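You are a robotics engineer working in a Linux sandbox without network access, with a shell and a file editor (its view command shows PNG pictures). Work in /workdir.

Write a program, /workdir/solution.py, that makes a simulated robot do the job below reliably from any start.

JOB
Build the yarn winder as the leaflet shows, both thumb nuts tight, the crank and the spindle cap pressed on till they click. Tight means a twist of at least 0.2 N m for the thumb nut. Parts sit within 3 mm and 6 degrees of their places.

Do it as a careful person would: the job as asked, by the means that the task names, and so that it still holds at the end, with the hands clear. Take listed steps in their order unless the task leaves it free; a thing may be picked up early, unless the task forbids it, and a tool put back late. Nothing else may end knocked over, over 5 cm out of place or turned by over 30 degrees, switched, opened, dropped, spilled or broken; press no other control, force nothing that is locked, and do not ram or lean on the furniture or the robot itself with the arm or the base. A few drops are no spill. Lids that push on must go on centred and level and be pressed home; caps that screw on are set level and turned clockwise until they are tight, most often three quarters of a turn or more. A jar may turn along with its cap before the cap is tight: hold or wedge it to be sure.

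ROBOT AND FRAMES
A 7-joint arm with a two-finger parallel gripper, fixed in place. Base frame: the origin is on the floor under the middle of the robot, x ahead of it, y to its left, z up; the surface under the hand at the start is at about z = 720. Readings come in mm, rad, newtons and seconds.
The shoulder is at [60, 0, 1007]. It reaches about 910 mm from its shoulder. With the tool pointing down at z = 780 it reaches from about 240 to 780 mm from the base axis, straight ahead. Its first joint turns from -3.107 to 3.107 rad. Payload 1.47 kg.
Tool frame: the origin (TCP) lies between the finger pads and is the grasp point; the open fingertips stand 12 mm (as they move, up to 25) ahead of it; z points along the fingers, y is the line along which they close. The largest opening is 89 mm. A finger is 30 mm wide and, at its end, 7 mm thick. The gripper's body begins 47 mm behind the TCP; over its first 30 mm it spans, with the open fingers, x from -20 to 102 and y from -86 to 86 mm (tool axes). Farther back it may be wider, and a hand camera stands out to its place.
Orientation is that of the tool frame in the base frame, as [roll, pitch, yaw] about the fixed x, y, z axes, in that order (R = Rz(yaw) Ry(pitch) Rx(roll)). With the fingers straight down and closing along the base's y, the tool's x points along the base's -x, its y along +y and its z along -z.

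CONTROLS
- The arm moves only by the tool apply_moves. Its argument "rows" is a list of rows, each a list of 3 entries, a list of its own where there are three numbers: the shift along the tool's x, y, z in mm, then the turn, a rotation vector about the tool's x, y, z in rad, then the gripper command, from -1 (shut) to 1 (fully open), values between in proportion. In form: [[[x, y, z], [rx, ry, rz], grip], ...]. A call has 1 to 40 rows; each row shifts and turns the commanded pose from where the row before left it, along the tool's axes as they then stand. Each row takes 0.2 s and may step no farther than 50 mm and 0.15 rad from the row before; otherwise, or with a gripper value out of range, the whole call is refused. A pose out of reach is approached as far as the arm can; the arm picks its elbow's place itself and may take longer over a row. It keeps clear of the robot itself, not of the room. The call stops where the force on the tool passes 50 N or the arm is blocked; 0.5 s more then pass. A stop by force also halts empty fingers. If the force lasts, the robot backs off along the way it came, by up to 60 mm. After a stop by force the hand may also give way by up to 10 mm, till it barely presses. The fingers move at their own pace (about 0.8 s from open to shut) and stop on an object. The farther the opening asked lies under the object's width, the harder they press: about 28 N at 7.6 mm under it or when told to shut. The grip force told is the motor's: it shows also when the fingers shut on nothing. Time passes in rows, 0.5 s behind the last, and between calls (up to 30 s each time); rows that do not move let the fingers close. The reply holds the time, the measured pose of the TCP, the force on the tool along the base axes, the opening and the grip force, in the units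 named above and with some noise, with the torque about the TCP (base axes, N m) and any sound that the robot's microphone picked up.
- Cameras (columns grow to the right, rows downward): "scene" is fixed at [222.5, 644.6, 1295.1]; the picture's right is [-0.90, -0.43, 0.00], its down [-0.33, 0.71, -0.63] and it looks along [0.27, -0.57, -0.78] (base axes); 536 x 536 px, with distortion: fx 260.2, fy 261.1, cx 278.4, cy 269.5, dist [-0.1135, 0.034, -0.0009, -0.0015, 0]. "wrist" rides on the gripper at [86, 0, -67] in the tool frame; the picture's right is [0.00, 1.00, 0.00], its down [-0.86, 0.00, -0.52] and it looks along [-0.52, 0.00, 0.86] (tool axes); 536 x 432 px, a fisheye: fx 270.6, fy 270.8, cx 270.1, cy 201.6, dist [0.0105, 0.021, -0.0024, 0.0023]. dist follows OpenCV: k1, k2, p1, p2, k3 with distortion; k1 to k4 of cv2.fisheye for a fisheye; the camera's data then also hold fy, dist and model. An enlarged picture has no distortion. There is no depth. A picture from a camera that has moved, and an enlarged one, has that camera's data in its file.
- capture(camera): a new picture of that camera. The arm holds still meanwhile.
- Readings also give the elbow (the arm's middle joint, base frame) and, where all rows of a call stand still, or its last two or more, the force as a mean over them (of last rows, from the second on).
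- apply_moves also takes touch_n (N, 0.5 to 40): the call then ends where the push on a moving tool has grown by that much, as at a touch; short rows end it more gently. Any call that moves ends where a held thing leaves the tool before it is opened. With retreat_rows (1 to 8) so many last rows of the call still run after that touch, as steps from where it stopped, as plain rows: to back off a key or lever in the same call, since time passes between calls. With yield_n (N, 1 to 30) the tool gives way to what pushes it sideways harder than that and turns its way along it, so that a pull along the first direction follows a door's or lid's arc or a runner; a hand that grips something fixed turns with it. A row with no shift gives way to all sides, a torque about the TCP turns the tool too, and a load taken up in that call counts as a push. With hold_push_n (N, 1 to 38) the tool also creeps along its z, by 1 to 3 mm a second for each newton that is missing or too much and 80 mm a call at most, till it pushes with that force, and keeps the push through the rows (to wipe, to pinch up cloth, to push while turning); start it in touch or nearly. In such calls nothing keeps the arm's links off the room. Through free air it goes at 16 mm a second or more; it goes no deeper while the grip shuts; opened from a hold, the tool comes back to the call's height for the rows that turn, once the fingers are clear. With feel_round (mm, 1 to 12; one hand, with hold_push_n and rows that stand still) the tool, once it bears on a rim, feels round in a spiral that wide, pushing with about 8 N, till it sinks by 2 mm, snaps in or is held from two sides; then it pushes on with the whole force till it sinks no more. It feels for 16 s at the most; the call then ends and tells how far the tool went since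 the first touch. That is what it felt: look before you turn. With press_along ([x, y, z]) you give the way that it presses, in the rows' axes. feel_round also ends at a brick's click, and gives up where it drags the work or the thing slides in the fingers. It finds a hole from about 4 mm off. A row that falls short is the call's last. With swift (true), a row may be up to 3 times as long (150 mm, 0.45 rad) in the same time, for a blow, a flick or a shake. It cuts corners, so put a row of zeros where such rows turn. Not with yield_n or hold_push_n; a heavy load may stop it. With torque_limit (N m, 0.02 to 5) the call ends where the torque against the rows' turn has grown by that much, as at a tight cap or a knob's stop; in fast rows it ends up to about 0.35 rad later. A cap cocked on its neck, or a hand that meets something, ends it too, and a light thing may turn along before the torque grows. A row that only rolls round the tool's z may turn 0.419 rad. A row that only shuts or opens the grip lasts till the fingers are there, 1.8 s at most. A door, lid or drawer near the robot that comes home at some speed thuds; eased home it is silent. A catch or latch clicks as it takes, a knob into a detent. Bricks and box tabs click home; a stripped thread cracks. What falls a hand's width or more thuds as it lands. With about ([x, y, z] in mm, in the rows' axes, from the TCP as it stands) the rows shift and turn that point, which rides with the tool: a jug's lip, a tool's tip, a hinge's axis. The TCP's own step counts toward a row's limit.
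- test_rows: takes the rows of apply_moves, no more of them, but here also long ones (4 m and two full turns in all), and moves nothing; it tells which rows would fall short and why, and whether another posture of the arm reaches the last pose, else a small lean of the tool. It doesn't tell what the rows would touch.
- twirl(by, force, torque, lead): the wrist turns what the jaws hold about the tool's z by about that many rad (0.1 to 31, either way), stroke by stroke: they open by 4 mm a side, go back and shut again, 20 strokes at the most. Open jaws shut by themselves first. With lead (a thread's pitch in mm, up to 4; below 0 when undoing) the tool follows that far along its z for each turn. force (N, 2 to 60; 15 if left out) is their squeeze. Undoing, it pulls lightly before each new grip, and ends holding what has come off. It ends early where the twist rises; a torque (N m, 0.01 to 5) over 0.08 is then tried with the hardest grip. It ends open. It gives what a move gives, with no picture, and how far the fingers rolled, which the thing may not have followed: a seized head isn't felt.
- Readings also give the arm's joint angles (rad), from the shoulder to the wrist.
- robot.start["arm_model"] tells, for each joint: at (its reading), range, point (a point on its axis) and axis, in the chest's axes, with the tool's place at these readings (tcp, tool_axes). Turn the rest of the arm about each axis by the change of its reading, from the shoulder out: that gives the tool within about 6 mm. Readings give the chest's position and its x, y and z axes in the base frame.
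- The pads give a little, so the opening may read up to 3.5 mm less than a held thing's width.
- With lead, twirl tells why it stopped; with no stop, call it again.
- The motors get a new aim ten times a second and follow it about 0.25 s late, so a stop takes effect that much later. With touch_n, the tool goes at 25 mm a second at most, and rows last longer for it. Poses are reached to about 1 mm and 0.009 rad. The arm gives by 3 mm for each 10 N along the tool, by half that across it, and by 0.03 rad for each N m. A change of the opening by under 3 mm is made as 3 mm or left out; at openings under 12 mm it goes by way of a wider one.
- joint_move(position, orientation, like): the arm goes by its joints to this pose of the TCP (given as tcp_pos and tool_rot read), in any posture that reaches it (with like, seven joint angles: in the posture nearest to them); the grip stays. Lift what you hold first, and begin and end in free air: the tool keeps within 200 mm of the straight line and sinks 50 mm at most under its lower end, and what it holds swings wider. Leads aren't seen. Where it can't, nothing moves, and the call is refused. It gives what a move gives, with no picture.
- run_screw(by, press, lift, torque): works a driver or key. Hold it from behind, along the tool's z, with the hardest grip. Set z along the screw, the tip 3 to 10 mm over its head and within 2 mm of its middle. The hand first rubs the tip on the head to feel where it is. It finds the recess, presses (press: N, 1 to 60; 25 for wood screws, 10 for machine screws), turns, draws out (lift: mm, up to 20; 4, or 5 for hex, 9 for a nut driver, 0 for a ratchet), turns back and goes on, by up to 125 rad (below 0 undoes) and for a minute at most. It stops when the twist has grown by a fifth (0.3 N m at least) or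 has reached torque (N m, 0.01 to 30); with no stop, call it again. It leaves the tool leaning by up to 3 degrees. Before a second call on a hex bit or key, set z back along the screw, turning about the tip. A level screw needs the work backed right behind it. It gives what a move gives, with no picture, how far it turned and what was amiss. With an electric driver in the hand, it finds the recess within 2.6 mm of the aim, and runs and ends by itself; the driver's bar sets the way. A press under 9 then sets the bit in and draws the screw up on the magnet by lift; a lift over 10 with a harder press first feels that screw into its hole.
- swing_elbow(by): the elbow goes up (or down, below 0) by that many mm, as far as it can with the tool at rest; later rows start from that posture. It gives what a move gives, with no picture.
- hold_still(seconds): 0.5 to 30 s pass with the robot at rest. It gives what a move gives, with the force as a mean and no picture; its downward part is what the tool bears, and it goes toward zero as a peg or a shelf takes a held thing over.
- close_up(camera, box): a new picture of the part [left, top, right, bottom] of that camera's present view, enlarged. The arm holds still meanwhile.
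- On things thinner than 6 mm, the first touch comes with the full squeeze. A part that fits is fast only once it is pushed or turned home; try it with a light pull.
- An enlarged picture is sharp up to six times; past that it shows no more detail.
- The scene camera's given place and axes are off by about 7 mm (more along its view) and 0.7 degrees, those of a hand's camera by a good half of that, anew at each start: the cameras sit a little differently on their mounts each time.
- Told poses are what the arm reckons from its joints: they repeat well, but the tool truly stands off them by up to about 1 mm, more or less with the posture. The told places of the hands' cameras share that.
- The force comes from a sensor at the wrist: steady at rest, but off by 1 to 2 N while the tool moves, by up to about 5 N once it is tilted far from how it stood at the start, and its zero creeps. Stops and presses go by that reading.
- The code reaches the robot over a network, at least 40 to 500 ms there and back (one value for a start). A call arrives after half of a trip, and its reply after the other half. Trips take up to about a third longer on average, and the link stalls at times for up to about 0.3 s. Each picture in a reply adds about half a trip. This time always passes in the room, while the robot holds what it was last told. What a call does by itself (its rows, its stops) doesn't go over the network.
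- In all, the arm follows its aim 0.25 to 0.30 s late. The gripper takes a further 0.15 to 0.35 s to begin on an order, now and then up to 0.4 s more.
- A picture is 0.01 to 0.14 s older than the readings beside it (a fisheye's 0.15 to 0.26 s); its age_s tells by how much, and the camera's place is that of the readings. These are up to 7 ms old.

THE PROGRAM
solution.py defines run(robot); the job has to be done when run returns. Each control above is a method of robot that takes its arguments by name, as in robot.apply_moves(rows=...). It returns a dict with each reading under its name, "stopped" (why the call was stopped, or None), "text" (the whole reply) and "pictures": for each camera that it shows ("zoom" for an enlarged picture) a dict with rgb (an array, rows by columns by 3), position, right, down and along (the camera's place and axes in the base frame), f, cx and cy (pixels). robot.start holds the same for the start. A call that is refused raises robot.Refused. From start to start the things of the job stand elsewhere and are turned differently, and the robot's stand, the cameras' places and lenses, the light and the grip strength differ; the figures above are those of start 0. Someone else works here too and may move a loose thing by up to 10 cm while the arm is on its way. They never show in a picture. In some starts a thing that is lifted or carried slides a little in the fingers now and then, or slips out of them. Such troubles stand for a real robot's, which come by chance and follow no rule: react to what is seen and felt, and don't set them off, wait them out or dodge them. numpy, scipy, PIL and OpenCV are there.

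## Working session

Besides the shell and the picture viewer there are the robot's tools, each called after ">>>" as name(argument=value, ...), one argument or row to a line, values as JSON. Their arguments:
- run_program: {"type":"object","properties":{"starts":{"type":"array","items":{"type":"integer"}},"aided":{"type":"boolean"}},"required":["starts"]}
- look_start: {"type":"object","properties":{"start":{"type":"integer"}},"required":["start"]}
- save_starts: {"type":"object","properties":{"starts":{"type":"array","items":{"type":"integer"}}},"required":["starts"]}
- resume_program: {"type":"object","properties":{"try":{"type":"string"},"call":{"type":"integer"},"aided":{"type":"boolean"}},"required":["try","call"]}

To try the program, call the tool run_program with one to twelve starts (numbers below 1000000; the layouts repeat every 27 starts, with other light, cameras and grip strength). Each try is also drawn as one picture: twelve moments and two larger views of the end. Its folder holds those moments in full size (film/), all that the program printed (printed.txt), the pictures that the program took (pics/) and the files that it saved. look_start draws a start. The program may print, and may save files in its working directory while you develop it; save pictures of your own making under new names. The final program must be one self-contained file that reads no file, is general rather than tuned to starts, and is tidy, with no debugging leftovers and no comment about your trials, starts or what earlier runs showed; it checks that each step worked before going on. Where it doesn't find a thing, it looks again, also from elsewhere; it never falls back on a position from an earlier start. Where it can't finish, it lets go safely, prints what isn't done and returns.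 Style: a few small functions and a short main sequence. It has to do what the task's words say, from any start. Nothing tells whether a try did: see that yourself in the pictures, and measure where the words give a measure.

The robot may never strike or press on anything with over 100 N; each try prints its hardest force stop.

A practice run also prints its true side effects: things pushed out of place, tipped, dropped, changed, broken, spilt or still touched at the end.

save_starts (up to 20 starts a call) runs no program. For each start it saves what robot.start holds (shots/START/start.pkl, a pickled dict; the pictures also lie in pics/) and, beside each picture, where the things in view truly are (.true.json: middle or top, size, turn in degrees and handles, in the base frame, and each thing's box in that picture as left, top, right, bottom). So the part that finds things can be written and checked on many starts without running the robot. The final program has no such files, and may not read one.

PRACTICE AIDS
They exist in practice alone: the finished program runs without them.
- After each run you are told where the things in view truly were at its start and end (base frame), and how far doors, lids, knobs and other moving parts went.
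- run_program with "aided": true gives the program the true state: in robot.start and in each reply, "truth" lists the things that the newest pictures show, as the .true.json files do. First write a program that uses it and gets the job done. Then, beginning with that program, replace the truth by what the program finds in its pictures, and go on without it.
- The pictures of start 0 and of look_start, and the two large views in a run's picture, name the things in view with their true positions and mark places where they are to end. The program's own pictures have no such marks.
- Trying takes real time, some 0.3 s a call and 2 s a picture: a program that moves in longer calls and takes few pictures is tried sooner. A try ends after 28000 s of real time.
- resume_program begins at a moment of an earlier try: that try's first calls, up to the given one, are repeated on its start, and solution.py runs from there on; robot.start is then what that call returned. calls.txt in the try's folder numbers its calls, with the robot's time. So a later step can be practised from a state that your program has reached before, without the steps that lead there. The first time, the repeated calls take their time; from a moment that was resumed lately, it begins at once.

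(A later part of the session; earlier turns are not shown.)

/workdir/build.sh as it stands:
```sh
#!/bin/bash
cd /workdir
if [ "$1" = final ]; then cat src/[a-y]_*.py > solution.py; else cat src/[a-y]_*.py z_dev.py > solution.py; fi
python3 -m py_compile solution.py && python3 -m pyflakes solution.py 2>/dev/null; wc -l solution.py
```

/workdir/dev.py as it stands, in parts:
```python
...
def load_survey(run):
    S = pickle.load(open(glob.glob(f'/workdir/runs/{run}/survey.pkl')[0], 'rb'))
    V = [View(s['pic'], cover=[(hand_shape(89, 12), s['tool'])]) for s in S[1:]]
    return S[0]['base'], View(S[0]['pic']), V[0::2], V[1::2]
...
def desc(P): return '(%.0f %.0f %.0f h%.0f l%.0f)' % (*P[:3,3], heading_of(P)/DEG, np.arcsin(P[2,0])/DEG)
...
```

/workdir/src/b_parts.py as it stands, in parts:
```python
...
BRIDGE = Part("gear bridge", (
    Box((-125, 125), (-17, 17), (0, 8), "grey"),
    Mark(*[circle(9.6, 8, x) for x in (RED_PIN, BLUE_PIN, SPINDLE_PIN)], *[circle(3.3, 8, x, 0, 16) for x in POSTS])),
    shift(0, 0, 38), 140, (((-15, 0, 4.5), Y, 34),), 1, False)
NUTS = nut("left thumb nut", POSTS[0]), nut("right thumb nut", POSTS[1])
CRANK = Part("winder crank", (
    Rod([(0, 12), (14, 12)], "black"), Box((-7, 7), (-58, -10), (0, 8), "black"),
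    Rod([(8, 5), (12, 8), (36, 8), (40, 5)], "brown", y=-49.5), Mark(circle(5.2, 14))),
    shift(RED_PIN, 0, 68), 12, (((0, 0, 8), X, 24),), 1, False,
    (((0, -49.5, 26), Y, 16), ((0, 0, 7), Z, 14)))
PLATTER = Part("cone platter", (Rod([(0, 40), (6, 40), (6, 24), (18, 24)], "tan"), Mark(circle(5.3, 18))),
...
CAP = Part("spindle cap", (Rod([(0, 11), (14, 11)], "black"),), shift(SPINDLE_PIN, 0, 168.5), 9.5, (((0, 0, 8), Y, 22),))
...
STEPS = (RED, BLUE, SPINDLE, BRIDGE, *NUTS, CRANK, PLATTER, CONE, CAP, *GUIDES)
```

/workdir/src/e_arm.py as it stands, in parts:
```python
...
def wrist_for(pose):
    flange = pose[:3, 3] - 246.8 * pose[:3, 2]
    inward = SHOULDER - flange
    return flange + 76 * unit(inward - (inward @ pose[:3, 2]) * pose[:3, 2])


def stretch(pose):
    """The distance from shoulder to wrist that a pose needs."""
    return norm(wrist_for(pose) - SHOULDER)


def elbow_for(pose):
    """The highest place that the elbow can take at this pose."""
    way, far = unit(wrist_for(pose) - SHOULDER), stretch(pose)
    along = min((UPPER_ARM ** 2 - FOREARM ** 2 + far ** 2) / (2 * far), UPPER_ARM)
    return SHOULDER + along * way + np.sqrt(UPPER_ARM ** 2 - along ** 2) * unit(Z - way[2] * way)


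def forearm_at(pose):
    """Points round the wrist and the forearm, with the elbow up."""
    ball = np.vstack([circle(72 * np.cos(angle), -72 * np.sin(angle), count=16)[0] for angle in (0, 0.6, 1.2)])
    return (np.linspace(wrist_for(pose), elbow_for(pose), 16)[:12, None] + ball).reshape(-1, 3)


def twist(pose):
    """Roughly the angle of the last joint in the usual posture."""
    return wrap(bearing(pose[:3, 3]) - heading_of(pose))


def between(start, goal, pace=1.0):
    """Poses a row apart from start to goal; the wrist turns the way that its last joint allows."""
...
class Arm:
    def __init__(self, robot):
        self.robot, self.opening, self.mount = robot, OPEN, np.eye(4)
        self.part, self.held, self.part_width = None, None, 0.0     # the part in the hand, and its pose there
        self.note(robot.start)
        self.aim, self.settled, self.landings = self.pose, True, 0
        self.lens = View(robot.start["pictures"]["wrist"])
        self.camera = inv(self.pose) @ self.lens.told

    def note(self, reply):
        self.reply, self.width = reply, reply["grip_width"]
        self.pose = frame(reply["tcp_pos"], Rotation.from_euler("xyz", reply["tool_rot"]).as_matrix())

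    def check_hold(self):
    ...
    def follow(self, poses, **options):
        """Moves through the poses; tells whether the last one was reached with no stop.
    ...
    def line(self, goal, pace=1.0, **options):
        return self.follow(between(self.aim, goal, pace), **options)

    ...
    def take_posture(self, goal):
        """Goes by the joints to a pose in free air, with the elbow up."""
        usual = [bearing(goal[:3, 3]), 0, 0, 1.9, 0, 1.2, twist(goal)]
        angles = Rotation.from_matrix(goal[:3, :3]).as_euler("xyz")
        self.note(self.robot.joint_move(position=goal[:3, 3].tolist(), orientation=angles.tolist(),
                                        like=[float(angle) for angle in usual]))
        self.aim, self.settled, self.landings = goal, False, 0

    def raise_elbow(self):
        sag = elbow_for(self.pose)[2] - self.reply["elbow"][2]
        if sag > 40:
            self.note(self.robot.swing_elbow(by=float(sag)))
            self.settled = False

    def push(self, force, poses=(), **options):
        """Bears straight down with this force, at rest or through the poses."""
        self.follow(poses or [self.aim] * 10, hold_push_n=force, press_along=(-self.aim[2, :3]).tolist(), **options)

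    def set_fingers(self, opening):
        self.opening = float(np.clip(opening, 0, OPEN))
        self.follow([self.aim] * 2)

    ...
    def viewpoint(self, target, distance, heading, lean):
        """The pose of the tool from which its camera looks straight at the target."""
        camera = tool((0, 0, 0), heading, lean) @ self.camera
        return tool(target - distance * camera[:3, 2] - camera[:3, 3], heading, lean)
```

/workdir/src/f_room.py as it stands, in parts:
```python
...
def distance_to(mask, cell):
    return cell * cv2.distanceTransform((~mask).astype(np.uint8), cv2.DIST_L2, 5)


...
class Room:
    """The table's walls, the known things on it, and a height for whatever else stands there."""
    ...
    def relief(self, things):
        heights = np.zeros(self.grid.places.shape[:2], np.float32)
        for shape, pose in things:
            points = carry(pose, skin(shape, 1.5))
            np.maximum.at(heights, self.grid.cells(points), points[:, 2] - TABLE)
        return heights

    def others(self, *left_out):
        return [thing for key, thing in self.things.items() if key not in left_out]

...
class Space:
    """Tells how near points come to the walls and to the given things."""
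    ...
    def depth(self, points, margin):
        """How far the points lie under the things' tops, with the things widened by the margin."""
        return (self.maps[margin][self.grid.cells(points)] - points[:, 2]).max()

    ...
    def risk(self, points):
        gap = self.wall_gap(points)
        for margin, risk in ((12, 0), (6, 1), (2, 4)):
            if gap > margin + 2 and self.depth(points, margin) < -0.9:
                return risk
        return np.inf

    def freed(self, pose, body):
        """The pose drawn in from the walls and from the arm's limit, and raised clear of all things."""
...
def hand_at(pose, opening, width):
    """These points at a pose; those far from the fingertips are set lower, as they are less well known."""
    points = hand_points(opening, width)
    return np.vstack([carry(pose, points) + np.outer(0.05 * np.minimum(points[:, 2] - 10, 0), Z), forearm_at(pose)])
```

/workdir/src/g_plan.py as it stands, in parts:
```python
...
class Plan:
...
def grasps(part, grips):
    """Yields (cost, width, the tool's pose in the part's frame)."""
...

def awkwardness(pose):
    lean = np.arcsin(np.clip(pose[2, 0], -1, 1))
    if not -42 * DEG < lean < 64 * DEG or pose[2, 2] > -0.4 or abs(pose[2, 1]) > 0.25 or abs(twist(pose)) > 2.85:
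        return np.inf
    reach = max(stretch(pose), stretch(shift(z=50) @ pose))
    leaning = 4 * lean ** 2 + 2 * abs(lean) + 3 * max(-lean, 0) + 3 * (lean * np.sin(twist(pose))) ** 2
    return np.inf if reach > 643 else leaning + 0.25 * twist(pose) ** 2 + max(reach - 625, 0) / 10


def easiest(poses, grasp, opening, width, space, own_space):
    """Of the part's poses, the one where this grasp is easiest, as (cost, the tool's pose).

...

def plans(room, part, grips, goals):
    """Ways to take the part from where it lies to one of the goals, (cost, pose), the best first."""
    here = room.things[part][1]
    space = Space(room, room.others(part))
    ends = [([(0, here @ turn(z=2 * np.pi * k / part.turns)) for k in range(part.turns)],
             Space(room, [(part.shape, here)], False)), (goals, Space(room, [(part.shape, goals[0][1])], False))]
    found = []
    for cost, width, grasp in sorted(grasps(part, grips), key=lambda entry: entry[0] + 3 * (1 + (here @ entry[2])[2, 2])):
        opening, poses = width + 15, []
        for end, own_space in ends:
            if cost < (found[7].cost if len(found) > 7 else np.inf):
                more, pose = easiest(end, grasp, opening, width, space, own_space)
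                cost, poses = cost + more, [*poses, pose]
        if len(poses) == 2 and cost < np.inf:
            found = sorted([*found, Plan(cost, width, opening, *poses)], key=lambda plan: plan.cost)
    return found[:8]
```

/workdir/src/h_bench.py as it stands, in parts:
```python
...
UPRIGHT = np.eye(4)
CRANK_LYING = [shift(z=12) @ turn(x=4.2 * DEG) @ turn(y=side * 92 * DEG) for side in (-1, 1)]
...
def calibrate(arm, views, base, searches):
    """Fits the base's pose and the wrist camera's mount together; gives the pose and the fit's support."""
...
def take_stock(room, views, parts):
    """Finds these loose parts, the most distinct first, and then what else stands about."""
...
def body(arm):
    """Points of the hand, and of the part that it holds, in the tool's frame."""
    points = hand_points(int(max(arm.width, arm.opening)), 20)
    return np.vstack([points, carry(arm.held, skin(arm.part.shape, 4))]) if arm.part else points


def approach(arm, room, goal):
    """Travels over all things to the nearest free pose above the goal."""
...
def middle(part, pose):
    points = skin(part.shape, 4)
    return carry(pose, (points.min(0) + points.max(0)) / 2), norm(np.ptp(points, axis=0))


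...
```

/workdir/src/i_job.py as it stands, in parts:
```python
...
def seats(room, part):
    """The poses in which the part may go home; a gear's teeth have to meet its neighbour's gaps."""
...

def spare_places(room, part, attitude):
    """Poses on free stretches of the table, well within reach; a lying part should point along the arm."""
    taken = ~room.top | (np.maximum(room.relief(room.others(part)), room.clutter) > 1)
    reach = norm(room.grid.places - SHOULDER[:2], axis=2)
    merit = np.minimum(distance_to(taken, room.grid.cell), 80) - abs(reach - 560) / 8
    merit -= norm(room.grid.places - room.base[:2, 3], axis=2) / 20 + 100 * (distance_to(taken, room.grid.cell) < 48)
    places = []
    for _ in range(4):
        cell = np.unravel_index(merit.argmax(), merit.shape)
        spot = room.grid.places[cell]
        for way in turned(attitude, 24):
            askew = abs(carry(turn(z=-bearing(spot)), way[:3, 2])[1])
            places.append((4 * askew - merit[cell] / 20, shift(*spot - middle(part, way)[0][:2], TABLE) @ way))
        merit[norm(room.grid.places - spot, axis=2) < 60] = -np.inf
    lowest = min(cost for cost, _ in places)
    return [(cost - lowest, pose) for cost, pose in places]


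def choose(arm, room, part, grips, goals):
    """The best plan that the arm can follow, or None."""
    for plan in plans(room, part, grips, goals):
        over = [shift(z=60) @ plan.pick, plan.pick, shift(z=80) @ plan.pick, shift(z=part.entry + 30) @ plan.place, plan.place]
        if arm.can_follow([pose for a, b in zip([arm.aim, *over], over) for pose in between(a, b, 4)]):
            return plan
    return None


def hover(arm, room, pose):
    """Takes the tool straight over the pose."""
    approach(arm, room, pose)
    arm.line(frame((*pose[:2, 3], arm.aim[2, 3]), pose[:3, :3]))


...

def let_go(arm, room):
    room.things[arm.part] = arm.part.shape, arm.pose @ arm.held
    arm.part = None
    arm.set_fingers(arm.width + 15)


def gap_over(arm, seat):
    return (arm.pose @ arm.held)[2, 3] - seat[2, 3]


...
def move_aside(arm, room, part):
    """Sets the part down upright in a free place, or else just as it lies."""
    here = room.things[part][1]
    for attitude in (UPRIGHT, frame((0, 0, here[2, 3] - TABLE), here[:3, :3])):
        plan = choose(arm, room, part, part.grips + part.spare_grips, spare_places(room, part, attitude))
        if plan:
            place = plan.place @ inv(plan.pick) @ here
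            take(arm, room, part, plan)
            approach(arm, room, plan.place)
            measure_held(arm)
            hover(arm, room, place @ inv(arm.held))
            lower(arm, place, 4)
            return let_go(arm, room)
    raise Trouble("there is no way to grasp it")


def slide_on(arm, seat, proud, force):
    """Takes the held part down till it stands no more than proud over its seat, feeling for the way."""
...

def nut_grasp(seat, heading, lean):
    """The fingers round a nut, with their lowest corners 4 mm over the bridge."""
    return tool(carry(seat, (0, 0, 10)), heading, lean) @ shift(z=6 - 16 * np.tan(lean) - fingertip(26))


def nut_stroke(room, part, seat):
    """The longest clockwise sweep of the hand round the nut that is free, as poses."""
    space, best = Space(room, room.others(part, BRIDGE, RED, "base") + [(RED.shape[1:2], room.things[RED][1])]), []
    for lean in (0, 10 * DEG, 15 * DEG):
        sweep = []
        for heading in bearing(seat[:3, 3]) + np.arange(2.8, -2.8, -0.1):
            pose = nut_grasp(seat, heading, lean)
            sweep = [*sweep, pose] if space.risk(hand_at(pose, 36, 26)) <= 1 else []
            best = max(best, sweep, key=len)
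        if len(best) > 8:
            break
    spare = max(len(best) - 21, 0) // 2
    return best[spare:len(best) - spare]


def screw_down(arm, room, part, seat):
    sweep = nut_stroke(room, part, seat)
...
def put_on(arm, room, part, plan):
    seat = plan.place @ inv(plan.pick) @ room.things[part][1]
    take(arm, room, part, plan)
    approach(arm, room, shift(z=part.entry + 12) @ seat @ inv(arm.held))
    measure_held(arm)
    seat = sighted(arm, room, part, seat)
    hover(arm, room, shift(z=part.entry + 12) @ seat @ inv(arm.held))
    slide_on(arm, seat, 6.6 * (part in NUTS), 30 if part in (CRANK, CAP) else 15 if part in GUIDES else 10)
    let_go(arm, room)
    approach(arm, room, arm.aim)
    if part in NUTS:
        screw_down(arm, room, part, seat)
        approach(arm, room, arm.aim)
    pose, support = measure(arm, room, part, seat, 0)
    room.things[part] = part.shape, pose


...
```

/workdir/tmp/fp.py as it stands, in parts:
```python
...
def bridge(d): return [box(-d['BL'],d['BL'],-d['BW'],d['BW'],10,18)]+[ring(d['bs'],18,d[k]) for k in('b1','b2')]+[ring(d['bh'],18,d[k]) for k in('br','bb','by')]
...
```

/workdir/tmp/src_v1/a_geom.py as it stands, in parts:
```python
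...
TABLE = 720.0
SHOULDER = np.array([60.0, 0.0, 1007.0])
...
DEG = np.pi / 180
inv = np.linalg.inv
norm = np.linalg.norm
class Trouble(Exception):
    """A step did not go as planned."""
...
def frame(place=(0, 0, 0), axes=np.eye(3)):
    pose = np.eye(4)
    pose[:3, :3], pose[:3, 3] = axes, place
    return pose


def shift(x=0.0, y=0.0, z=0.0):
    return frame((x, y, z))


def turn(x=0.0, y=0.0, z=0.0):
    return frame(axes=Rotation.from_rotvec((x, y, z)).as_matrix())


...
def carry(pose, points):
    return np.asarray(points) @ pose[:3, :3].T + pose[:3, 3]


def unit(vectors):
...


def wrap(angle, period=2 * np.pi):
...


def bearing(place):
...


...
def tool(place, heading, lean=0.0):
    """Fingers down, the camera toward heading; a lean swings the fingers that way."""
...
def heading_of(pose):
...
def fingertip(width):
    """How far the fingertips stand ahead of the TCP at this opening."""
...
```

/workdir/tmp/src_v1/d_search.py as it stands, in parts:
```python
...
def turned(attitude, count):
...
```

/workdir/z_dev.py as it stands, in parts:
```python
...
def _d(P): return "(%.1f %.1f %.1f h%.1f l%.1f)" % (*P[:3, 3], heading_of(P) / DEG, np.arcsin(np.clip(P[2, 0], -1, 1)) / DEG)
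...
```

View /workdir/runs/018_start0/film.png

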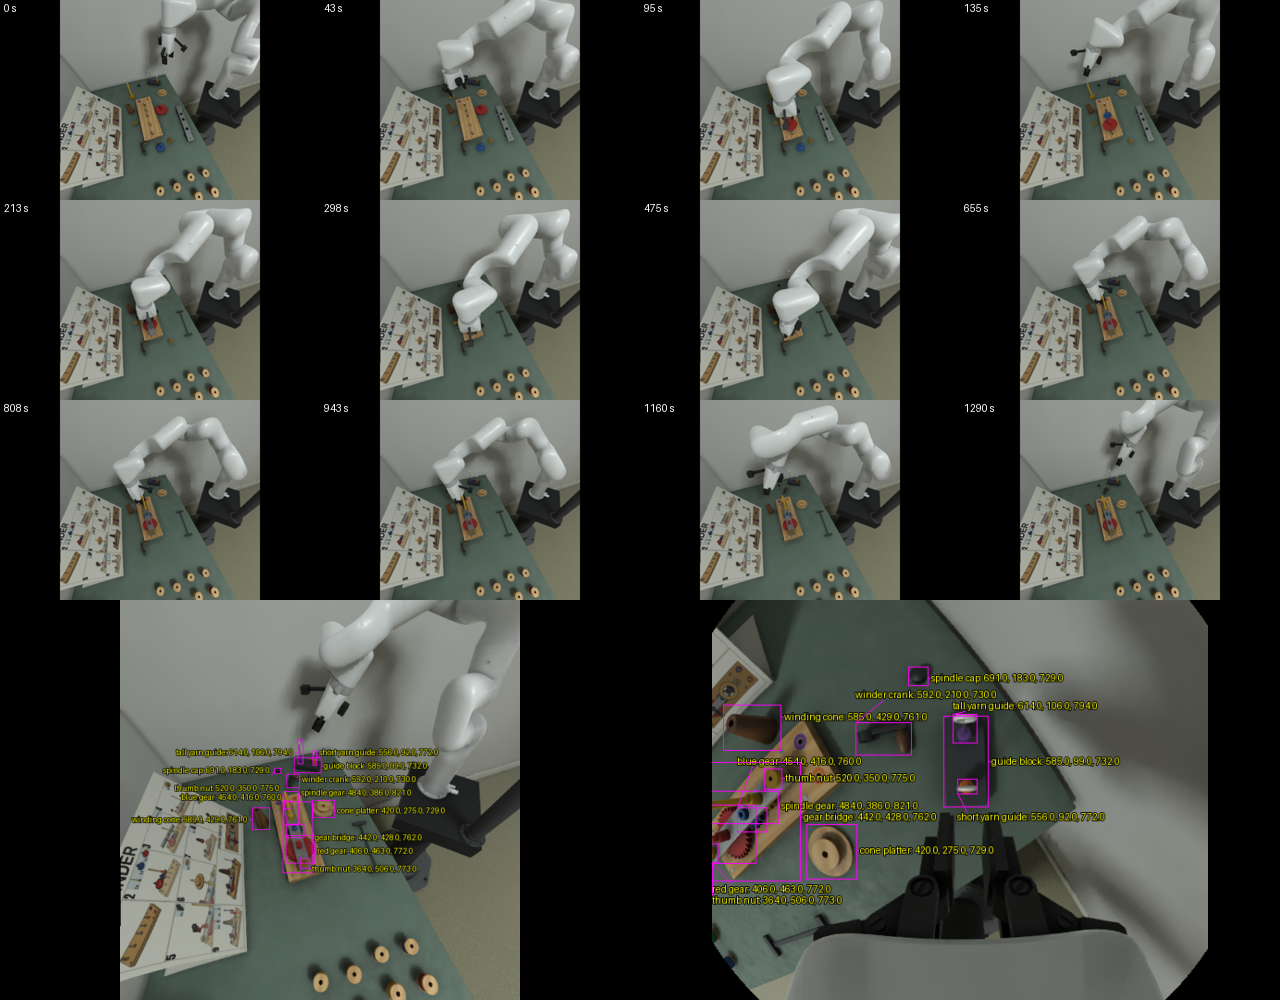

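```bash
cd /workdir/runs/018_start0; awk '/PLAN cone platter/{f=1} f' log.txt | cut -c1-330 | head -16; grep -n "stopped in row 3" log.txt | tail -1 | cut -c1-200;  grep "screw_down" log.txt | tail -26 | head -14 | cut -c1-150; cd /workdir; cat > tmp/t2.py <<'E'
exec(open('/workdir/dev.py').read())
class A: pass
base,scene,wide,near=load_survey('013_start0'); arm=A(); arm.mount=np.eye(4)
base,sup=calibrate(arm,near,base,(14,14,8,3))
for v in wide: v.pose=v.told@arm.mount
room=Room(base); take_stock(room,wide,STEPS)
for p in STEPS[:6]: room.things[p]=p.shape,base@p.seat
del room.things['rest']
room.things[CRANK]=CRANK.shape, shift(330,300,TABLE)@turn(z=bearing((330,300)))@CRANK_LYING[0]
here=room.things[CRANK][1]; print(here)
own=Space(room,[(CRANK.shape,here)],False); up=shift(500,150,TABLE); own2=Space(room,[(CRANK.shape,up)],False)
sp=Space(room,room.others(CRANK))
for cost,w,g in grasps(CRANK,CRANK.spare_grips[:1]):
    a,b=here@g,up@g
    if a[2,2]<-.4 and b[2,2]<-.4 and abs(a[2,0])<.9 and abs(b[2,0])<.9 and a[2,0]>-.68 and b[2,0]>-.68:
        print(cost,desc(a),desc(b),'aw %.1f'%awkwardness(a),'own %.1f %.1f'%(own.depth(hand_at(a,w+15,w),2),own2.depth(hand_at(b,w+15,w),2)),sp.risk(hand_at(a,w+15,w)))
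E
python3 tmp/t2.py | head -40
```

```text
PLAN cone platter ('11.1', 48, '(464.2 169.7 756.8 h30.0 l40.0)', '(480.5 386.1 825.4 h15.0 l40.0)')
  #656 take<put_on apply 2  t1134 (464.6 143.2 900.3 h83.2 l28.1) F [-0.6, 1.0, 1.8] T [-0.25, -0.06, -0.05] w 62.8   
  #657 approach<take apply 10  t1137 (422.6 145.9 815.0 h29.8 l40.0) F [0.9, -1.5, 1.6] T [0.08, 0.23, 0.16] w 62.8   ('q', [-0.5, -0.1, 0.9, 2.7, 2.6, 0.2, -2.7], 1302)
  fit112 fit_resting cone platter [-0.08 -0.1  -8.81 -0.  ] sup 0.63 [467.16 171.37 719.98]
  fit113 fit_resting cone platter [ 0.    0.   -8.71 -0.  ] sup 0.63 [467.17 171.37 719.97]
  #660 approach<hover apply 3  t1140 (464.7 169.8 787.5 h30.0 l39.7) F [0.1, -0.9, 1.8] T [0.02, 0.17, 0.09] w 62.8   ('q', [0.1, 0.2, 0.3, 2.4, 2.9, 0.2, -3.0], 1286)
  #661 hover<take apply 1  t1141 (464.2 169.7 787.7 h29.9 l39.7) F [0.6, -0.8, 1.6] T [0.02, 0.2, 0.1] w 62.8   
  #662 take<put_on apply 10 {'touch_n': 6} t1143 (463.1 169.4 757.3 h30.0 l39.7) F [0.5, -1.1, 1.7] T [0.05, 0.18, 0.12] w 62.8   
  fit114 fit_resting cone platter [-0.49 -0.02 -9.72 -0.  ] sup 0.65 [466.68 171.35 719.96]
  fit115 fit_resting cone platter [ 0.    0.   -9.73 -0.  ] sup 0.66 [466.68 171.35 719.95]
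  #665 take<put_on apply 2  t1147 (463.4 169.1 757.4 h30.0 l39.7) F [0.9, -1.1, 1.6] T [0.05, 0.23, 0.15] w 46.4   
  #666 approach<put_on apply 1  t1148 (464.0 168.8 778.3 h29.9 l39.9) F [0.7, -0.9, 1.5] T [0.02, 0.22, 0.12] w 46.4   ('q', [0.5, 0.2, -0.1, 2.5, 2.8, 0.2, -2.9], 1284)
  #667 approach<put_on apply 11  t1150 (472.2 293.8 922.4 h21.4 l39.6) F [0.8, -1.3, 1.8] T [0.1, 0.25, 0.16] w 0.0 stopped in row 7: the held thing left the tool; the commanded pose is now the measured one {'stopped in row 7': 'the held thing left the tool; the commanded pose is now the measured one'} ('q', [1.6, 0.2, -0.9, 2.1
  #668 let_go<fit_on apply 2  t1151 (472.5 293.6 922.4 h21.5 l39.7) F [1.0, -1.2, 1.5] T [0.08, 0.25, 0.15] w 14.8   
  #669 approach<fit_on apply 1  t1152 (471.7 293.6 953.2 h21.5 l39.7) F [0.9, -1.3, 1.6] T [0.09, 0.24, 0.15] w 14.8   ('q', [1.7, 0.2, -0.9, 2.0, 2.8, -0.4, -2.5], 1291)
  #670 approach<fit_on apply 2  t1153 (472.7 294.0 951.9 h21.5 l39.7) F [0.8, -1.4, 1.3] T [0.11, 0.22, 0.15] w 14.8   ('q', [1.6, 0.2, -0.8, 2.0, 2.8, -0.4, -2.4], 1291)
506:  #514 screw_down<put_on apply 6 {'torque_limit': 0.15} t952 (526.5 352.2 798.5 h-163.9 l14.9) F [-1.0, 0.3, 0.8] T [-0.17, -0.2, 0.06] w 25.2 stopped in row 3: the torque grew by the amount asked
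  #501 screw_down<put_on apply 2  t931 (526.0 352.5 798.9 h-162.3 l15.1) F [-0.5, -0.6, 0.5] T [-0.07, -0.12, 0.02] w 25.6   
  #502 screw_down<put_on apply 6 {'torque_limit': 0.15} t933 (526.4 349.1 798.7 h169.2 l15.1) F [-0.7, -1.0, 0.7] T [-0.13, -0.16, 0.02] w 25.6   
  #503 screw_down<put_on apply 2  t934 (526.4 349.2 798.8 h169.2 l15.1) F [-0.9, 1.1, 0.8] T [-0.15, -0.17, 0.03] w 35.6   
  #504 screw_down<put_on apply 6  t936 (526.7 352.8 798.1 h-162.3 l15.2) F [-1.0, 0.3, 0.5] T [-0.04, -0.17, 0.03] w 35.6   
  #505 screw_down<put_on apply 2  t938 (526.8 352.6 799.5 h-162.4 l15.2) F [-1.2, -0.6, 1.2] T [-0.13, -0.19, 0.04] w 25.6   
  #506 screw_down<put_on apply 6 {'torque_limit': 0.15} t940 (526.7 349.0 799.4 h168.8 l15.0) F [-0.6, -1.8, 3.4] T [-0.18, -0.13, 0.06] w 25.2   
  #507 screw_down<put_on apply 2  t941 (526.2 350.0 798.4 h169.1 l15.0) F [-0.8, 1.1, 0.7] T [-0.15, -0.15, 0.03] w 36.4   
  #508 screw_down<put_on apply 6  t943 (526.7 352.5 799.2 h-162.4 l15.0) F [-0.8, 0.7, 0.7] T [-0.07, -0.15, 0.03] w 36.4   
  #509 screw_down<put_on apply 2  t944 (526.8 352.5 799.3 h-162.4 l15.0) F [-1.0, 0.6, 1.0] T [-0.08, -0.18, 0.04] w 25.2   
  #510 screw_down<put_on apply 6 {'torque_limit': 0.15} t946 (526.8 348.8 799.0 h169.1 l14.9) F [-0.3, -1.0, 3.6] T [-0.14, -0.23, 0.02] w 25.2   
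  #511 screw_down<put_on apply 2  t948 (526.5 349.8 798.0 h169.1 l14.9) F [-1.0, 1.0, 1.3] T [-0.15, -0.2, 0.03] w 36.4   
  #512 screw_down<put_on apply 6  t949 (526.5 352.6 798.6 h-162.1 l14.9) F [-0.7, 0.5, 0.7] T [-0.06, -0.13, 0.02] w 36.4   
  #513 screw_down<put_on apply 2  t951 (526.4 352.5 798.5 h-162.2 l14.9) F [-0.6, -0.1, 0.6] T [-0.09, -0.13, 0.02] w 25.2   
  #514 screw_down<put_on apply 6 {'torque_limit': 0.15} t952 (526.5 352.2 798.5 h-163.9 l14.9) F [-1.0, 0.3, 0.8] T [-0.17, -0.2, 0.06] w 25.2 stopped
[[  0.03  -0.74  -0.67 330.  ]
 [ -0.07   0.67  -0.74 300.  ]
 [  1.     0.07  -0.03 732.  ]
 [  0.     0.     0.     1.  ]]
0 (344 241 737 h-132 l-42) (510 100 754 h180 l50) aw inf own 13.7 2.0 inf
0.6 (342 238 742 h-132 l-42) (515 100 758 h180 l50) aw inf own 9.3 -1.9 inf
1.5 (340 236 744 h-132 l-42) (517 100 760 h180 l50) aw inf own 7.2 -3.7 inf
1.5 (337 233 736 h-132 l-42) (509 100 764 h180 l50) aw inf own 14.6 -8.0 inf
1.5 (346 242 747 h-132 l-42) (520 100 752 h180 l50) aw inf own 4.0 0.7 inf
3 (334 230 736 h-132 l-42) (509 100 769 h180 l50) aw inf own 15.2 -12.9 inf
3 (347 242 752 h-132 l-42) (524 100 751 h180 l50) aw inf own -0.8 -1.5 inf
0 (345 242 738 h-132 l-32) (511 100 752 h180 l60) aw inf own 12.8 1.9 inf
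0.6 (343 239 744 h-132 l-32) (516 100 755 h180 l60) aw inf own 7.7 -1.1 inf
1.5 (343 238 746 h-132 l-32) (519 100 757 h180 l60) aw inf own 5.3 -2.5 inf
1.5 (339 235 739 h-132 l-32) (512 100 762 h180 l60) aw inf own 11.9 -8.1 inf
1.5 (348 244 748 h-132 l-32) (520 100 749 h180 l60) aw inf own 5.1 5.8 inf
3 (335 231 740 h-132 l-32) (513 100 767 h180 l60) aw inf own 11.7 -12.9 inf
3 (350 245 752 h-132 l-32) (525 100 747 h180 l60) aw inf own 0.5 3.9 0
0 (343 240 735 h48 l52) (508 100 756 h0 l-40) aw 5.1 own 14.1 1.5 inf
0.6 (340 236 739 h48 l52) (512 100 761 h0 l-40) aw 5.1 own 10.4 -3.1 inf
1.5 (339 234 741 h48 l52) (514 100 763 h0 l-40) aw 5.1 own 8.7 -5.3 inf
1.5 (344 239 745 h48 l52) (518 100 755 h0 l-40) aw 5.1 own 4.1 -3.9 inf
1.5 (336 233 733 h48 l52) (506 100 766 h0 l-40) aw 5.1 own 16.7 -8.3 inf
3 (344 239 750 h48 l52) (523 100 755 h0 l-40) aw 5.1 own -0.7 -5.6 inf
3 (333 229 731 h48 l52) (505 100 770 h0 l-40) aw 5.1 own 18.1 -13.0 inf
0 (342 239 734 h48 l62) (506 100 757 h0 l-30) aw 6.9 own 13.9 0.4 inf
0.6 (339 235 736 h48 l62) (509 100 762 h0 l-30) aw 6.9 own 11.1 -7.1 inf
1.5 (337 233 738 h48 l62) (511 100 765 h0 l-30) aw 6.9 own 9.8 -9.5 inf
1.5 (341 237 743 h48 l62) (516 100 758 h0 l-30) aw 6.9 own 4.0 -5.4 inf
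1.5 (336 232 729 h48 l62) (503 100 766 h0 l-30) aw 6.9 own 18.1 -8.8 inf
3 (341 237 748 h48 l62) (521 100 759 h0 l-30) aw 6.9 own -0.8 -9.2 inf
3 (333 229 727 h48 l62) (501 100 771 h0 l-30) aw 6.9 own 20.3 -13.2 inf
```

```bash
cd /workdir; cat > tmp/ed.py <<'E'
def sub(f, a, b):
    f='/workdir/src/'+f; s = open(f).read(); assert s.count(a) == 1, (f, s.count(a), a); open(f, 'w').write(s.replace(a, b))
def swap(f, name, new):
    """replace a top-level def/class"""
    import re
    f='/workdir/src/'+f; s = open(f).read(); m = re.search(r'^(def|class) %s\b.*?(?=^\S|\Z)' % name, s, re.S | re.M); assert m, name
    tail = m.group(0)[len(m.group(0).rstrip('\n')):]
    open(f, 'w').write(s[:m.start()] + new.strip('\n') + tail + s[m.end():])
E
python3 - <<'E'
exec(open('/workdir/tmp/ed.py').read())
sub('e_arm.py','def forearm_at(pose):','''def wrist_bend(pose):
    """The sine of the hand's downward bend against the forearm; the wrist flips over at zero."""
    wrist = wrist_for(pose)
    across = unit(np.cross(Z, wrist - SHOULDER))
    return pose[:3, 2] @ carry(turn(*across * 102.7 * DEG), unit(wrist - elbow_for(pose)))


def forearm_at(pose):''')
swap('g_plan.py','awkwardness','''
def awkwardness(pose):
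    lean = np.arcsin(np.clip(pose[2, 0], -1, 1))
    if not -43 * DEG < lean < 64 * DEG or pose[2, 2] > -0.4 or abs(pose[2, 1]) > 0.25 or abs(twist(pose)) > 2.85:
        return np.inf
    reach, bend = max(stretch(pose), stretch(shift(z=50) @ pose)), wrist_bend(pose)
    if reach > 643 or bend < 0.15:
        return np.inf
    leaning = 4 * lean ** 2 + 2 * abs(lean) + 3 * max(-lean, 0)
    return leaning + 0.25 * twist(pose) ** 2 + max(reach - 625, 0) / 10 + 10 * max(0.35 - bend, 0)
''')
sub('b_parts.py','(((0, -49.5, 26), Y, 16), ((0, 0, 7), Z, 14)))','(*[((0, -49.5, 26), unit(Y + side * 0.07 * X), 16) for side in (-1, 1)], ((0, 0, 7), Z, 14)))')
E
cat > tmp/t3.py <<'E'
exec(open('/workdir/dev.py').read())
for r in (350,450,550,650,750):
    print(r,[ '%d:%.2f/%.0f'%(l,wrist_bend(tool((60+r,0,760),0,l*DEG)),stretch(tool((60+r,0,760),0,l*DEG))) for l in (-40,0,15,30,45)], ['%.2f/%.0f'%(wrist_bend(tool((60+r,0,760),h*DEG,50*DEG)),stretch(tool((60+r,0,760),h*DEG,50*DEG))) for h in (45,70,90,120)])
print(wrist_bend(tool((463,169,757),30*DEG,40*DEG)), wrist_bend(tool((585,430,868),15*DEG,0)), np.sin(1.3)*np.cos(.5))
E
python3 tmp/t3.py; cd runs/018_start0; grep "approach" log.txt | sed -E 's/.*\(([-0-9. ]+ h[-0-9.]+ l[-0-9.]+)\).*\(.q., (.*)\)/\1 \2/' | awk 'NR%9==0' | head -14
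```

```text
350 ['-40:0.97/451', '0:0.38/274', '15:-0.05/215', '30:-0.57/176', '45:-0.95/175'] ['-0.32/201', '0.23/272', '0.54/334', '0.83/416']
450 ['-40:1.00/550', '0:0.48/374', '15:0.08/314', '30:-0.40/270', '45:-0.80/255'] ['-0.30/288', '0.22/358', '0.55/421', '0.85/509']
550 ['-40:0.89/650', '0:0.62/474', '15:0.23/414', '30:-0.22/368', '45:-0.64/346'] ['-0.22/381', '0.27/449', '0.58/513', '0.85/604']
650 ['-40:0.89/750', '0:0.79/574', '15:0.42/513', '30:-0.02/466', '45:-0.45/440'] ['-0.10/476', '0.36/543', '0.64/607', '0.77/700']
750 ['-40:0.89/850', '0:0.98/674', '15:0.67/613', '30:0.23/565', '45:-0.21/537'] ['0.09/572', '0.52/638', '0.67/703', '0.76/797']
-0.7015632272207216 0.9377303566549847 0.845601860888859
406.4 464.5 837.5 h121.7 l-0.1 [0.4, 0.6, 0.6, 1.7, -0.4, 1.0, -0.9], 1225
454.1 416.5 829.2 h56.0 l-0.2 [0.5, 0.5, 0.3, 1.8, -0.2, 0.9, -0.0], 1235
484.2 387.3 942.2 h45.5 l0.1 [0.5, 0.4, 0.3, 1.6, -0.1, 1.1, 0.0], 1260
425.9 444.8 845.1 h134.8 l-0.1 [0.8, 0.5, 0.1, 1.8, -0.1, 0.9, -1.4], 1242
364.3 506.0 833.9 h59.0 l0.1 [1.0, 0.5, 0.1, 1.7, -0.1, 0.9, 0.0], 1230
517.6 355.0 943.2 h105.0 l10.0 [0.4, 0.3, 0.3, 1.7, 0.1, 1.0, -1.3], 1266
595.7 233.6 771.0 h110.5 l4.2 [0.2, 0.6, 0.2, 1.8, -0.1, 0.7, -1.5], 1214
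595.0 234.0 790.1 h111.1 l3.9 [0.1, 0.6, 0.3, 1.8, -0.2, 0.7, -1.5], 1220
595.0 227.7 825.1 h110.7 l4.1 [0.0, 0.5, 0.4, 1.8, -0.2, 0.8, -1.4], 1233
595.8 235.1 771.2 h110.6 l4.2 [0.0, 0.7, 0.4, 1.8, -0.3, 0.7, -1.4], 1208
471.7 293.6 953.2 h21.5 l39.7 [1.7, 0.2, -0.9, 2.0, 2.8, -0.4, -2.5], 1291
562.3 411.4 930.6 h39.6 l27.9 [0.6, 0.8, 0.3, 0.9, 2.9, -0.9, -3.0], 1167
662.9 176.7 896.2 h16.3 l28.0 [0.0, 0.7, 0.5, 1.2, 2.7, -0.8, -2.8], 1191
586.5 101.9 963.5 h11.1 l27.8 [-0.2, 0.4, 0.6, 1.6, 2.8, -0.7, -2.8], 1266
```

```bash
cd /workdir; python3 - <<'E'
exec(open('/workdir/tmp/ed.py').read())
sub('e_arm.py','''        self.note(robot.start)
''','''        self.clicked = False
        self.note(robot.start)
''')
sub('e_arm.py','''        self.reply, self.width = reply, reply["grip_width"]
''','''        self.reply, self.width = reply, reply["grip_width"]
        self.clicked |= "click" in reply.get("text", "")
''')
sub('e_arm.py','''    def raise_elbow(self):''','''    def tangled(self):
        joints = self.reply["joint angles"]
        return abs(joints[2]) > 1.9 or abs(joints[4]) > 2 or abs(wrap(joints[6] - twist(self.pose))) > 2

    def raise_elbow(self):''')
sub('e_arm.py','''        self.follow([self.aim] * 2)''','''        self.follow([self.aim])''')
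swap('h_bench.py','inspect','''
def untangle(arm, room):
    """Brings the arm back to its usual posture, high over the base."""
    approach(arm, room, shift(z=60) @ arm.aim)
    arm.line(shift(z=max(TABLE + 380 - arm.aim[2, 3], 0)) @ arm.aim)
    way = bearing(room.base[:3, 3])
    arm.take_posture(tool((*SHOULDER[:2] + 400 * np.array([np.cos(way), np.sin(way)]), TABLE + 380), way))


def inspect(arm, room, target):
    """Takes the camera to where it looks down on the target."""
    if arm.tangled():
        untangle(arm, room)
    space, best = Space(room, room.others()), (np.inf, None)
    for swing, lean in product(range(-90, 91, 30), (0, 14, 28, 40)):
        wish = arm.viewpoint(target, 270, bearing(target) + swing * DEG, lean * DEG)
        pose = space.freed(wish, body(arm))
        cost = (norm(pose[:3, 3] - wish[:3, 3]) + abs(lean - 20) + 15 * abs(twist(pose) - twist(arm.aim))
                + abs(swing) / 6 + 400 * max(0.35 - wrist_bend(pose), 0))
        best = min(best, (cost, pose), key=lambda entry: entry[0])
    approach(arm, room, best[1])
''')
swap('i_job.py','spare_places','''
def spare_places(room, part, attitude):
    """Poses on free stretches of the table, well within reach, as (cost, pose)."""
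    taken = ~room.top | (np.maximum(room.relief(room.others(part)), room.clutter) > 1)
    free, reach = distance_to(taken, room.grid.cell), norm(room.grid.places - SHOULDER[:2], axis=2)
    merit = np.minimum(free, 80) - abs(reach - 500) / 8 - norm(room.grid.places - room.base[:2, 3], axis=2) / 20
    merit[free < 45] -= 100
    places, best = [], merit.max()
    for _ in range(5):
        cell = np.unravel_index(merit.argmax(), merit.shape)
        spot = room.grid.places[cell]
        places += [((best - merit[cell]) / 20, shift(*spot - middle(part, way)[0][:2], TABLE) @ way)
                   for way in turned(attitude, 24)]
        merit[norm(room.grid.places - spot, axis=2) < 60] = -np.inf
    return places


def fit_for_flipping(room, part, places):
    """Those places of a lying part from which the hand can stand it up."""
    space, own_space = Space(room, room.others(part)), Space(room, [(part.shape, places[0][1])], False)
    flips = [(width, grasp) for _, width, grasp in grasps(part, part.grips + part.spare_grips)
             if workable(grasp) and workable(places[0][1] @ grasp)
             and own_space.depth(hand_at(places[0][1] @ grasp, width + 15, width), 2) < -0.9]

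    def effort(pose):
        return min([easiest([(0, pose)], grasp, width + 15, width, space)[0] for width, grasp in flips], default=np.inf)

    rated = [(cost + effort(pose), pose) for cost, pose in places]
    return [place for place in rated if place[0] < np.inf]
''')
swap('g_plan.py','awkwardness','''
def workable(pose):
    """Whether the hand leans no farther than it can over a table."""
    return -43 * DEG < np.arcsin(np.clip(pose[2, 0], -1, 1)) < 64 * DEG and pose[2, 2] < -0.4 and abs(pose[2, 1]) < 0.25


def awkwardness(pose):
    if not workable(pose) or abs(twist(pose)) > 2.85:
        return np.inf
    lean, bend = np.arcsin(pose[2, 0]), wrist_bend(pose)
    reach = max(stretch(pose), stretch(shift(z=50) @ pose))
    if reach > 643 or bend < 0.15:
        return np.inf
    leaning = 4 * lean ** 2 + 2 * abs(lean) + 3 * max(-lean, 0)
    return leaning + 0.25 * twist(pose) ** 2 + max(reach - 625, 0) / 10 + 10 * max(0.35 - bend, 0)
''')
swap('g_plan.py','easiest','''
def easiest(poses, grasp, opening, width, space):
    """Of the part's poses, each given as (cost, pose), the one where this grasp is easiest: (cost, the tool's pose)."""
    best = np.inf, None
    for cost, k in sorted((cost + awkwardness(pose @ grasp), k) for k, (cost, pose) in enumerate(poses)):
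        if cost >= best[0]:
            break
        cost += space.risk(hand_at(poses[k][1] @ grasp, opening, width))
        if cost < best[0]:
            best = cost, poses[k][1] @ grasp
    return best


def possible_grasps(room, part, grips, poses):
    """The grasps that keep the hand off the part, and off the table, at each of the part's poses."""
    found = grasps(part, grips)
    for pose in poses:
        alone = Space(room, [(part.shape, pose)], False)
        found = [(cost, width, grasp) for cost, width, grasp in found if workable(pose @ grasp)
                 and alone.depth(hand_at(pose @ grasp, width + 15, width), 2) < -0.9]
    return found
''')
swap('g_plan.py','plans','''
def plans(room, part, grips, goals):
    """Ways to take the part from where it lies to one of the goals, (cost, pose), the best first."""
    here, space, found = room.things[part][1], Space(room, room.others(part)), []
    starts = [(0, here @ turn(z=2 * np.pi * k / part.turns)) for k in range(part.turns if here[2, 2] > 0.99 else 1)]
    options = possible_grasps(room, part, grips, (here, goals[0][1]))
    for cost, width, grasp in sorted(options, key=lambda option: option[0] + 3 * (here @ option[2])[2, 2]):
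        opening, poses = width + 15, []
        for end in (starts, goals):
            if cost < (found[7].cost if len(found) > 7 else np.inf):
                more, pose = easiest(end, grasp, opening, width, space)
                cost, poses = cost + more, [*poses, pose]
        if len(poses) == 2 and cost < np.inf:
            found = sorted([*found, Plan(cost, width, opening, *poses)], key=lambda plan: plan.cost)
    return found[:8]
''')
swap('i_job.py','fit_for_flipping','''
def fit_for_flipping(room, part, places):
    """Those places of a lying part from which the hand can stand it up."""
    space = Space(room, room.others(part))
    flips = possible_grasps(room, part, part.grips + part.spare_grips, (places[0][1], shift(*places[0][1][:2, 3], TABLE)))
    rated = [(cost + min([easiest([(0, pose)], grasp, width + 15, width, space)[0] for _, width, grasp in flips],
                         default=np.inf), pose) for cost, pose in places]
    return [place for place in rated if place[0] < np.inf]
''')
sub('i_job.py','''    for attitude in (UPRIGHT, frame((0, 0, here[2, 3] - TABLE), here[:3, :3])):
        plan = choose(arm, room, part, part.grips + part.spare_grips, spare_places(room, part, attitude))
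''','''    for upright in (True, False):
        places = spare_places(room, part, UPRIGHT if upright else frame((0, 0, here[2, 3] - TABLE), here[:3, :3]))
        places = places if upright else fit_for_flipping(room, part, places)
        plan = places and choose(arm, room, part, part.grips + part.spare_grips, places)
''')
swap('i_job.py','nut_grasp','''
def nut_grasp(seat, heading, lean):
    """The fingers round a nut, with their lowest corners 4 mm over the bridge."""
    return tool(carry(seat, (0, 0, 10)), heading, lean) @ shift(z=6 - 16 * np.tan(abs(lean)) - fingertip(26))
''')
swap('i_job.py','nut_stroke','''
def nut_stroke(room, part, seat):
    """A long clockwise sweep of the hand round the nut that meets nothing, as poses."""
    space, sweeps = Space(room, room.others(part, BRIDGE)), []
    for lean, most_risk in product((0, -10, 10, -15, 15), (0, 1, 4)):
        sweep = []
        for heading in bearing(seat[:3, 3]) + np.arange(2.8, -2.8, -0.1):
            pose = nut_grasp(seat, heading, lean * DEG)
            free = awkwardness(pose) < np.inf and space.risk(hand_at(pose, 36, 26)) <= most_risk
            sweep = [*sweep[-23:], pose] if free else []
            if len(sweep) > 5:
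                sweeps.append((40 / len(sweep) + most_risk + abs(lean) / 10 + abs(twist(sweep[len(sweep) // 2])) / 10, sweep))
    if not sweeps:
        raise Trouble("there is no room to turn it")
    return min(sweeps, key=lambda entry: entry[0])[1]
''')
swap('i_job.py','screw_down','''
def wind_back(arm, sweep):
    """Opens the fingers round the nut, goes back to the start of the sweep and shuts them."""
    nearest = np.argmin([abs(wrap(heading_of(pose) - heading_of(arm.aim))) for pose in sweep])
    arm.set_fingers(36)
    arm.follow(sweep[nearest::-1])
    arm.set_fingers(0)
    if not 22 < arm.width < 29:
        raise Trouble("it is not on its post")


def peak_twist(arm, sweep):
    """Turns the nut in small steps till it takes 0.3 N m; gives the highest twist read."""
    arm.note(arm.robot.hold_still(seconds=1))
    zero, peak = arm.reply["wrist_torque"][2], 0.0
    for pose in [pose for a, b in zip(sweep, sweep[1:9]) for pose in between(a, b, 0.4)]:
        arm.follow([pose])
        peak = max(peak, arm.reply["wrist_torque"][2] - zero)
        print(round(arm.reply["wrist_torque"][2] - zero, 2), end=" ")
        if peak >= 0.3:
            break
    print()
    return peak


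def screw_down(arm, room, part, seat):
    sweep = nut_stroke(room, part, seat)
    print("sweep", len(sweep), _d(sweep[0]), _d(sweep[-1]))
    arm.set_fingers(36)
    hover(arm, room, sweep[len(sweep) // 2])
    if not arm.line(sweep[len(sweep) // 2], 1 / 12, touch_n=6):
        raise Trouble("the fingers met something")
    sinking = [shift(z=-0.8 * k / len(sweep)) @ pose for k, pose in enumerate(sweep)]
    for stroke_count in range(700 // len(sweep)):
        wind_back(arm, sweep)
        if not arm.follow(sinking, torque_limit=0.17):
            print("strokes", stroke_count)
            wind_back(arm, sweep)
            if peak_twist(arm, sweep) >= 0.25:
                return arm.set_fingers(36)
    raise Trouble("it does not come tight")
''')
sub('i_job.py','''    let_go(arm, room)
    approach(arm, room, arm.aim)
    if part in NUTS:''','''    if part in (CRANK, CAP):
        for force in (25, 32, 38):
            if not arm.clicked:
                arm.push(force)
                print("press", force, round(gap_over(arm, seat), 2), arm.clicked)
    let_go(arm, room)
    approach(arm, room, arm.aim)
    if part in NUTS:''')
sub('i_job.py','''    slide_on(arm, seat, 6.6''','''    arm.clicked = False
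    slide_on(arm, seat, 6.6''')
E
cat > tmp/t2.py <<'E'
exec(open('/workdir/dev.py').read())
class A: pass
for r in ('013_start0','013_start13'):
    base,scene,wide,near=load_survey(r); arm=A(); arm.mount=np.eye(4)
    base,sup=calibrate(arm,near,base,(14,14,8,3))
    for v in wide: v.pose=v.told@arm.mount
    room=Room(base); take_stock(room,wide,STEPS)
    def show(t,P): print('  ',t,len(P),[(round(float(q.cost),1),q.width,desc(q.pick),desc(q.place)) for q in P[:1]])
    for p in STEPS:
        t=time.time(); print(p.name)
        for _ in range(3):
            here=room.things[p][1]
            P=plans(room,p,p.grips,seats(room,p)); show('seat',P)
            if P: break
            P=plans(room,p,p.grips+p.spare_grips,spare_places(room,p,UPRIGHT)); show('up',P)
            if not P:
                pl=fit_for_flipping(room,p,spare_places(room,p,frame((0,0,here[2,3]-TABLE),here[:3,:3]))); P=plans(room,p,p.grips+p.spare_grips,pl); show('lying %d'%len(pl),P)
            room.things[p]=p.shape,P[0].place@inv(P[0].pick)@here
        room.things[p]=p.shape,seats(room,p)[0][1]
        if p in NUTS: s=nut_stroke(room,p,room.things[p][1]); print('   sweep',len(s),desc(s[0]),desc(s[-1]))
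        if time.time()-t>3: print('   time',time.time()-t)
E
python3 tmp/t2.py
```

```text
red gear
   seat 8 [(1.0, 18, '(402 323 763 h64 l0)', '(406 464 788 h58 l0)')]
blue gear
   seat 8 [(1.6, 18, '(290 553 761 h67 l0)', '(454 417 786 h56 l0)')]
spindle gear
   seat 8 [(0.0, 10, '(664 315 841 h30 l0)', '(484 387 866 h45 l-0)')]
gear bridge
   seat 8 [(3.0, 34, '(235 329 753 h-50 l0)', '(425 445 781 h135 l0)')]
left thumb nut
   seat 8 [(0.6, 26, '(254 497 749 h75 l0)', '(364 507 795 h60 l0)')]
   sweep 24 (364 507 795 h128 l0) (364 507 795 h-4 l0)
right thumb nut
   seat 8 [(6.4, 26, '(514 497 752 h-150 l0)', '(523 340 798 h105 l0)')]
   sweep 22 (525 353 798 h14 l-15) (518 346 798 h-106 l-15)
winder crank
   seat 0 []
   up 0 []
   lying 34 8 [(10.0, 14, '(356 618 751 h140 l4)', '(244 518 751 h80 l4)')]
   seat 0 []
   up 3 [(15.1, 16, '(208 476 750 h-10 l52)', '(298 425 755 h79 l-40)')]
   seat 8 [(1.4, 24, '(246 415 747 h165 l0)', '(406 464 815 h45 l-0)')]
cone platter
   seat 4 [(12.4, 48, '(468 176 757 h-60 l40)', '(487 386 825 h165 l40)')]
winding cone
   seat 8 [(0.0, 34, '(584 429 792 h60 l0)', '(484 387 879 h45 l-0)')]
spindle cap
   seat 8 [(0.6, 22, '(694 185 747 h15 l0)', '(484 387 915 h45 l-0)')]
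tall yarn guide
   seat 8 [(0.6, 5, '(615 107 863 h102 l0)', '(575 339 861 h45 l-0)')]
short yarn guide
   seat 8 [(0.6, 5, '(556 95 818 h-78 l0)', '(533 296 816 h45 l-0)')]
red gear
   seat 8 [(1.0, 18, '(365 323 763 h51 l0)', '(548 321 788 h32 l0)')]
blue gear
   seat 8 [(1.9, 18, '(490 435 761 h113 l0)', '(600 280 786 h56 l-0)')]
spindle gear
   seat 8 [(4.5, 10, '(849 139 839 h-0 l30)', '(624 237 864 h75 l30)')]
gear bridge
   seat 8 [(3.3, 34, '(431 127 753 h130 l0)', '(567 301 781 h135 l-0)')]
left thumb nut
   seat 8 [(4.8, 26, '(615 438 749 h-105 l0)', '(511 369 795 h45 l-0)')]
   sweep 24 (505 363 795 h108 l0) (505 363 795 h-24 l0)
right thumb nut
   seat 8 [(2.9, 26, '(639 364 749 h30 l10)', '(661 204 795 h90 l10)')]
   sweep 17 (667 208 798 h2 l-15) (661 202 798 h-90 l-15)
winder crank
   seat 0 []
   up 0 []
   lying 38 8 [(10.0, 14, '(484 227 751 h-50 l4)', '(556 141 751 h25 l4)')]
   seat 0 []
   up 3 [(15.1, 16, '(499 150 748 h-65 l62)', '(553 118 759 h4 l-30)')]
   seat 8 [(1.0, 24, '(531 166 747 h90 l-0)', '(548 321 815 h45 l-0)')]
cone platter
   seat 3 [(12.0, 48, '(634 59 757 h-105 l40)', '(625 240 825 h90 l40)')]
winding cone
   seat 8 [(2.4, 34, '(795 222 792 h15 l20)', '(622 241 878 h30 l20)')]
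spindle cap
   seat 8 [(2.7, 22, '(802 61 749 h-0 l10)', '(622 242 918 h30 l10)')]
tall yarn guide
   seat 8 [(0.4, 5, '(672 -49 863 h-48 l0)', '(716 195 861 h45 l-0)')]
short yarn guide
   seat 8 [(0.2, 5, '(627 -89 818 h-48 l0)', '(674 152 816 h45 l-0)')]
```

```bash
cd /workdir; ./build.sh
```

```text
1396 solution.py
```

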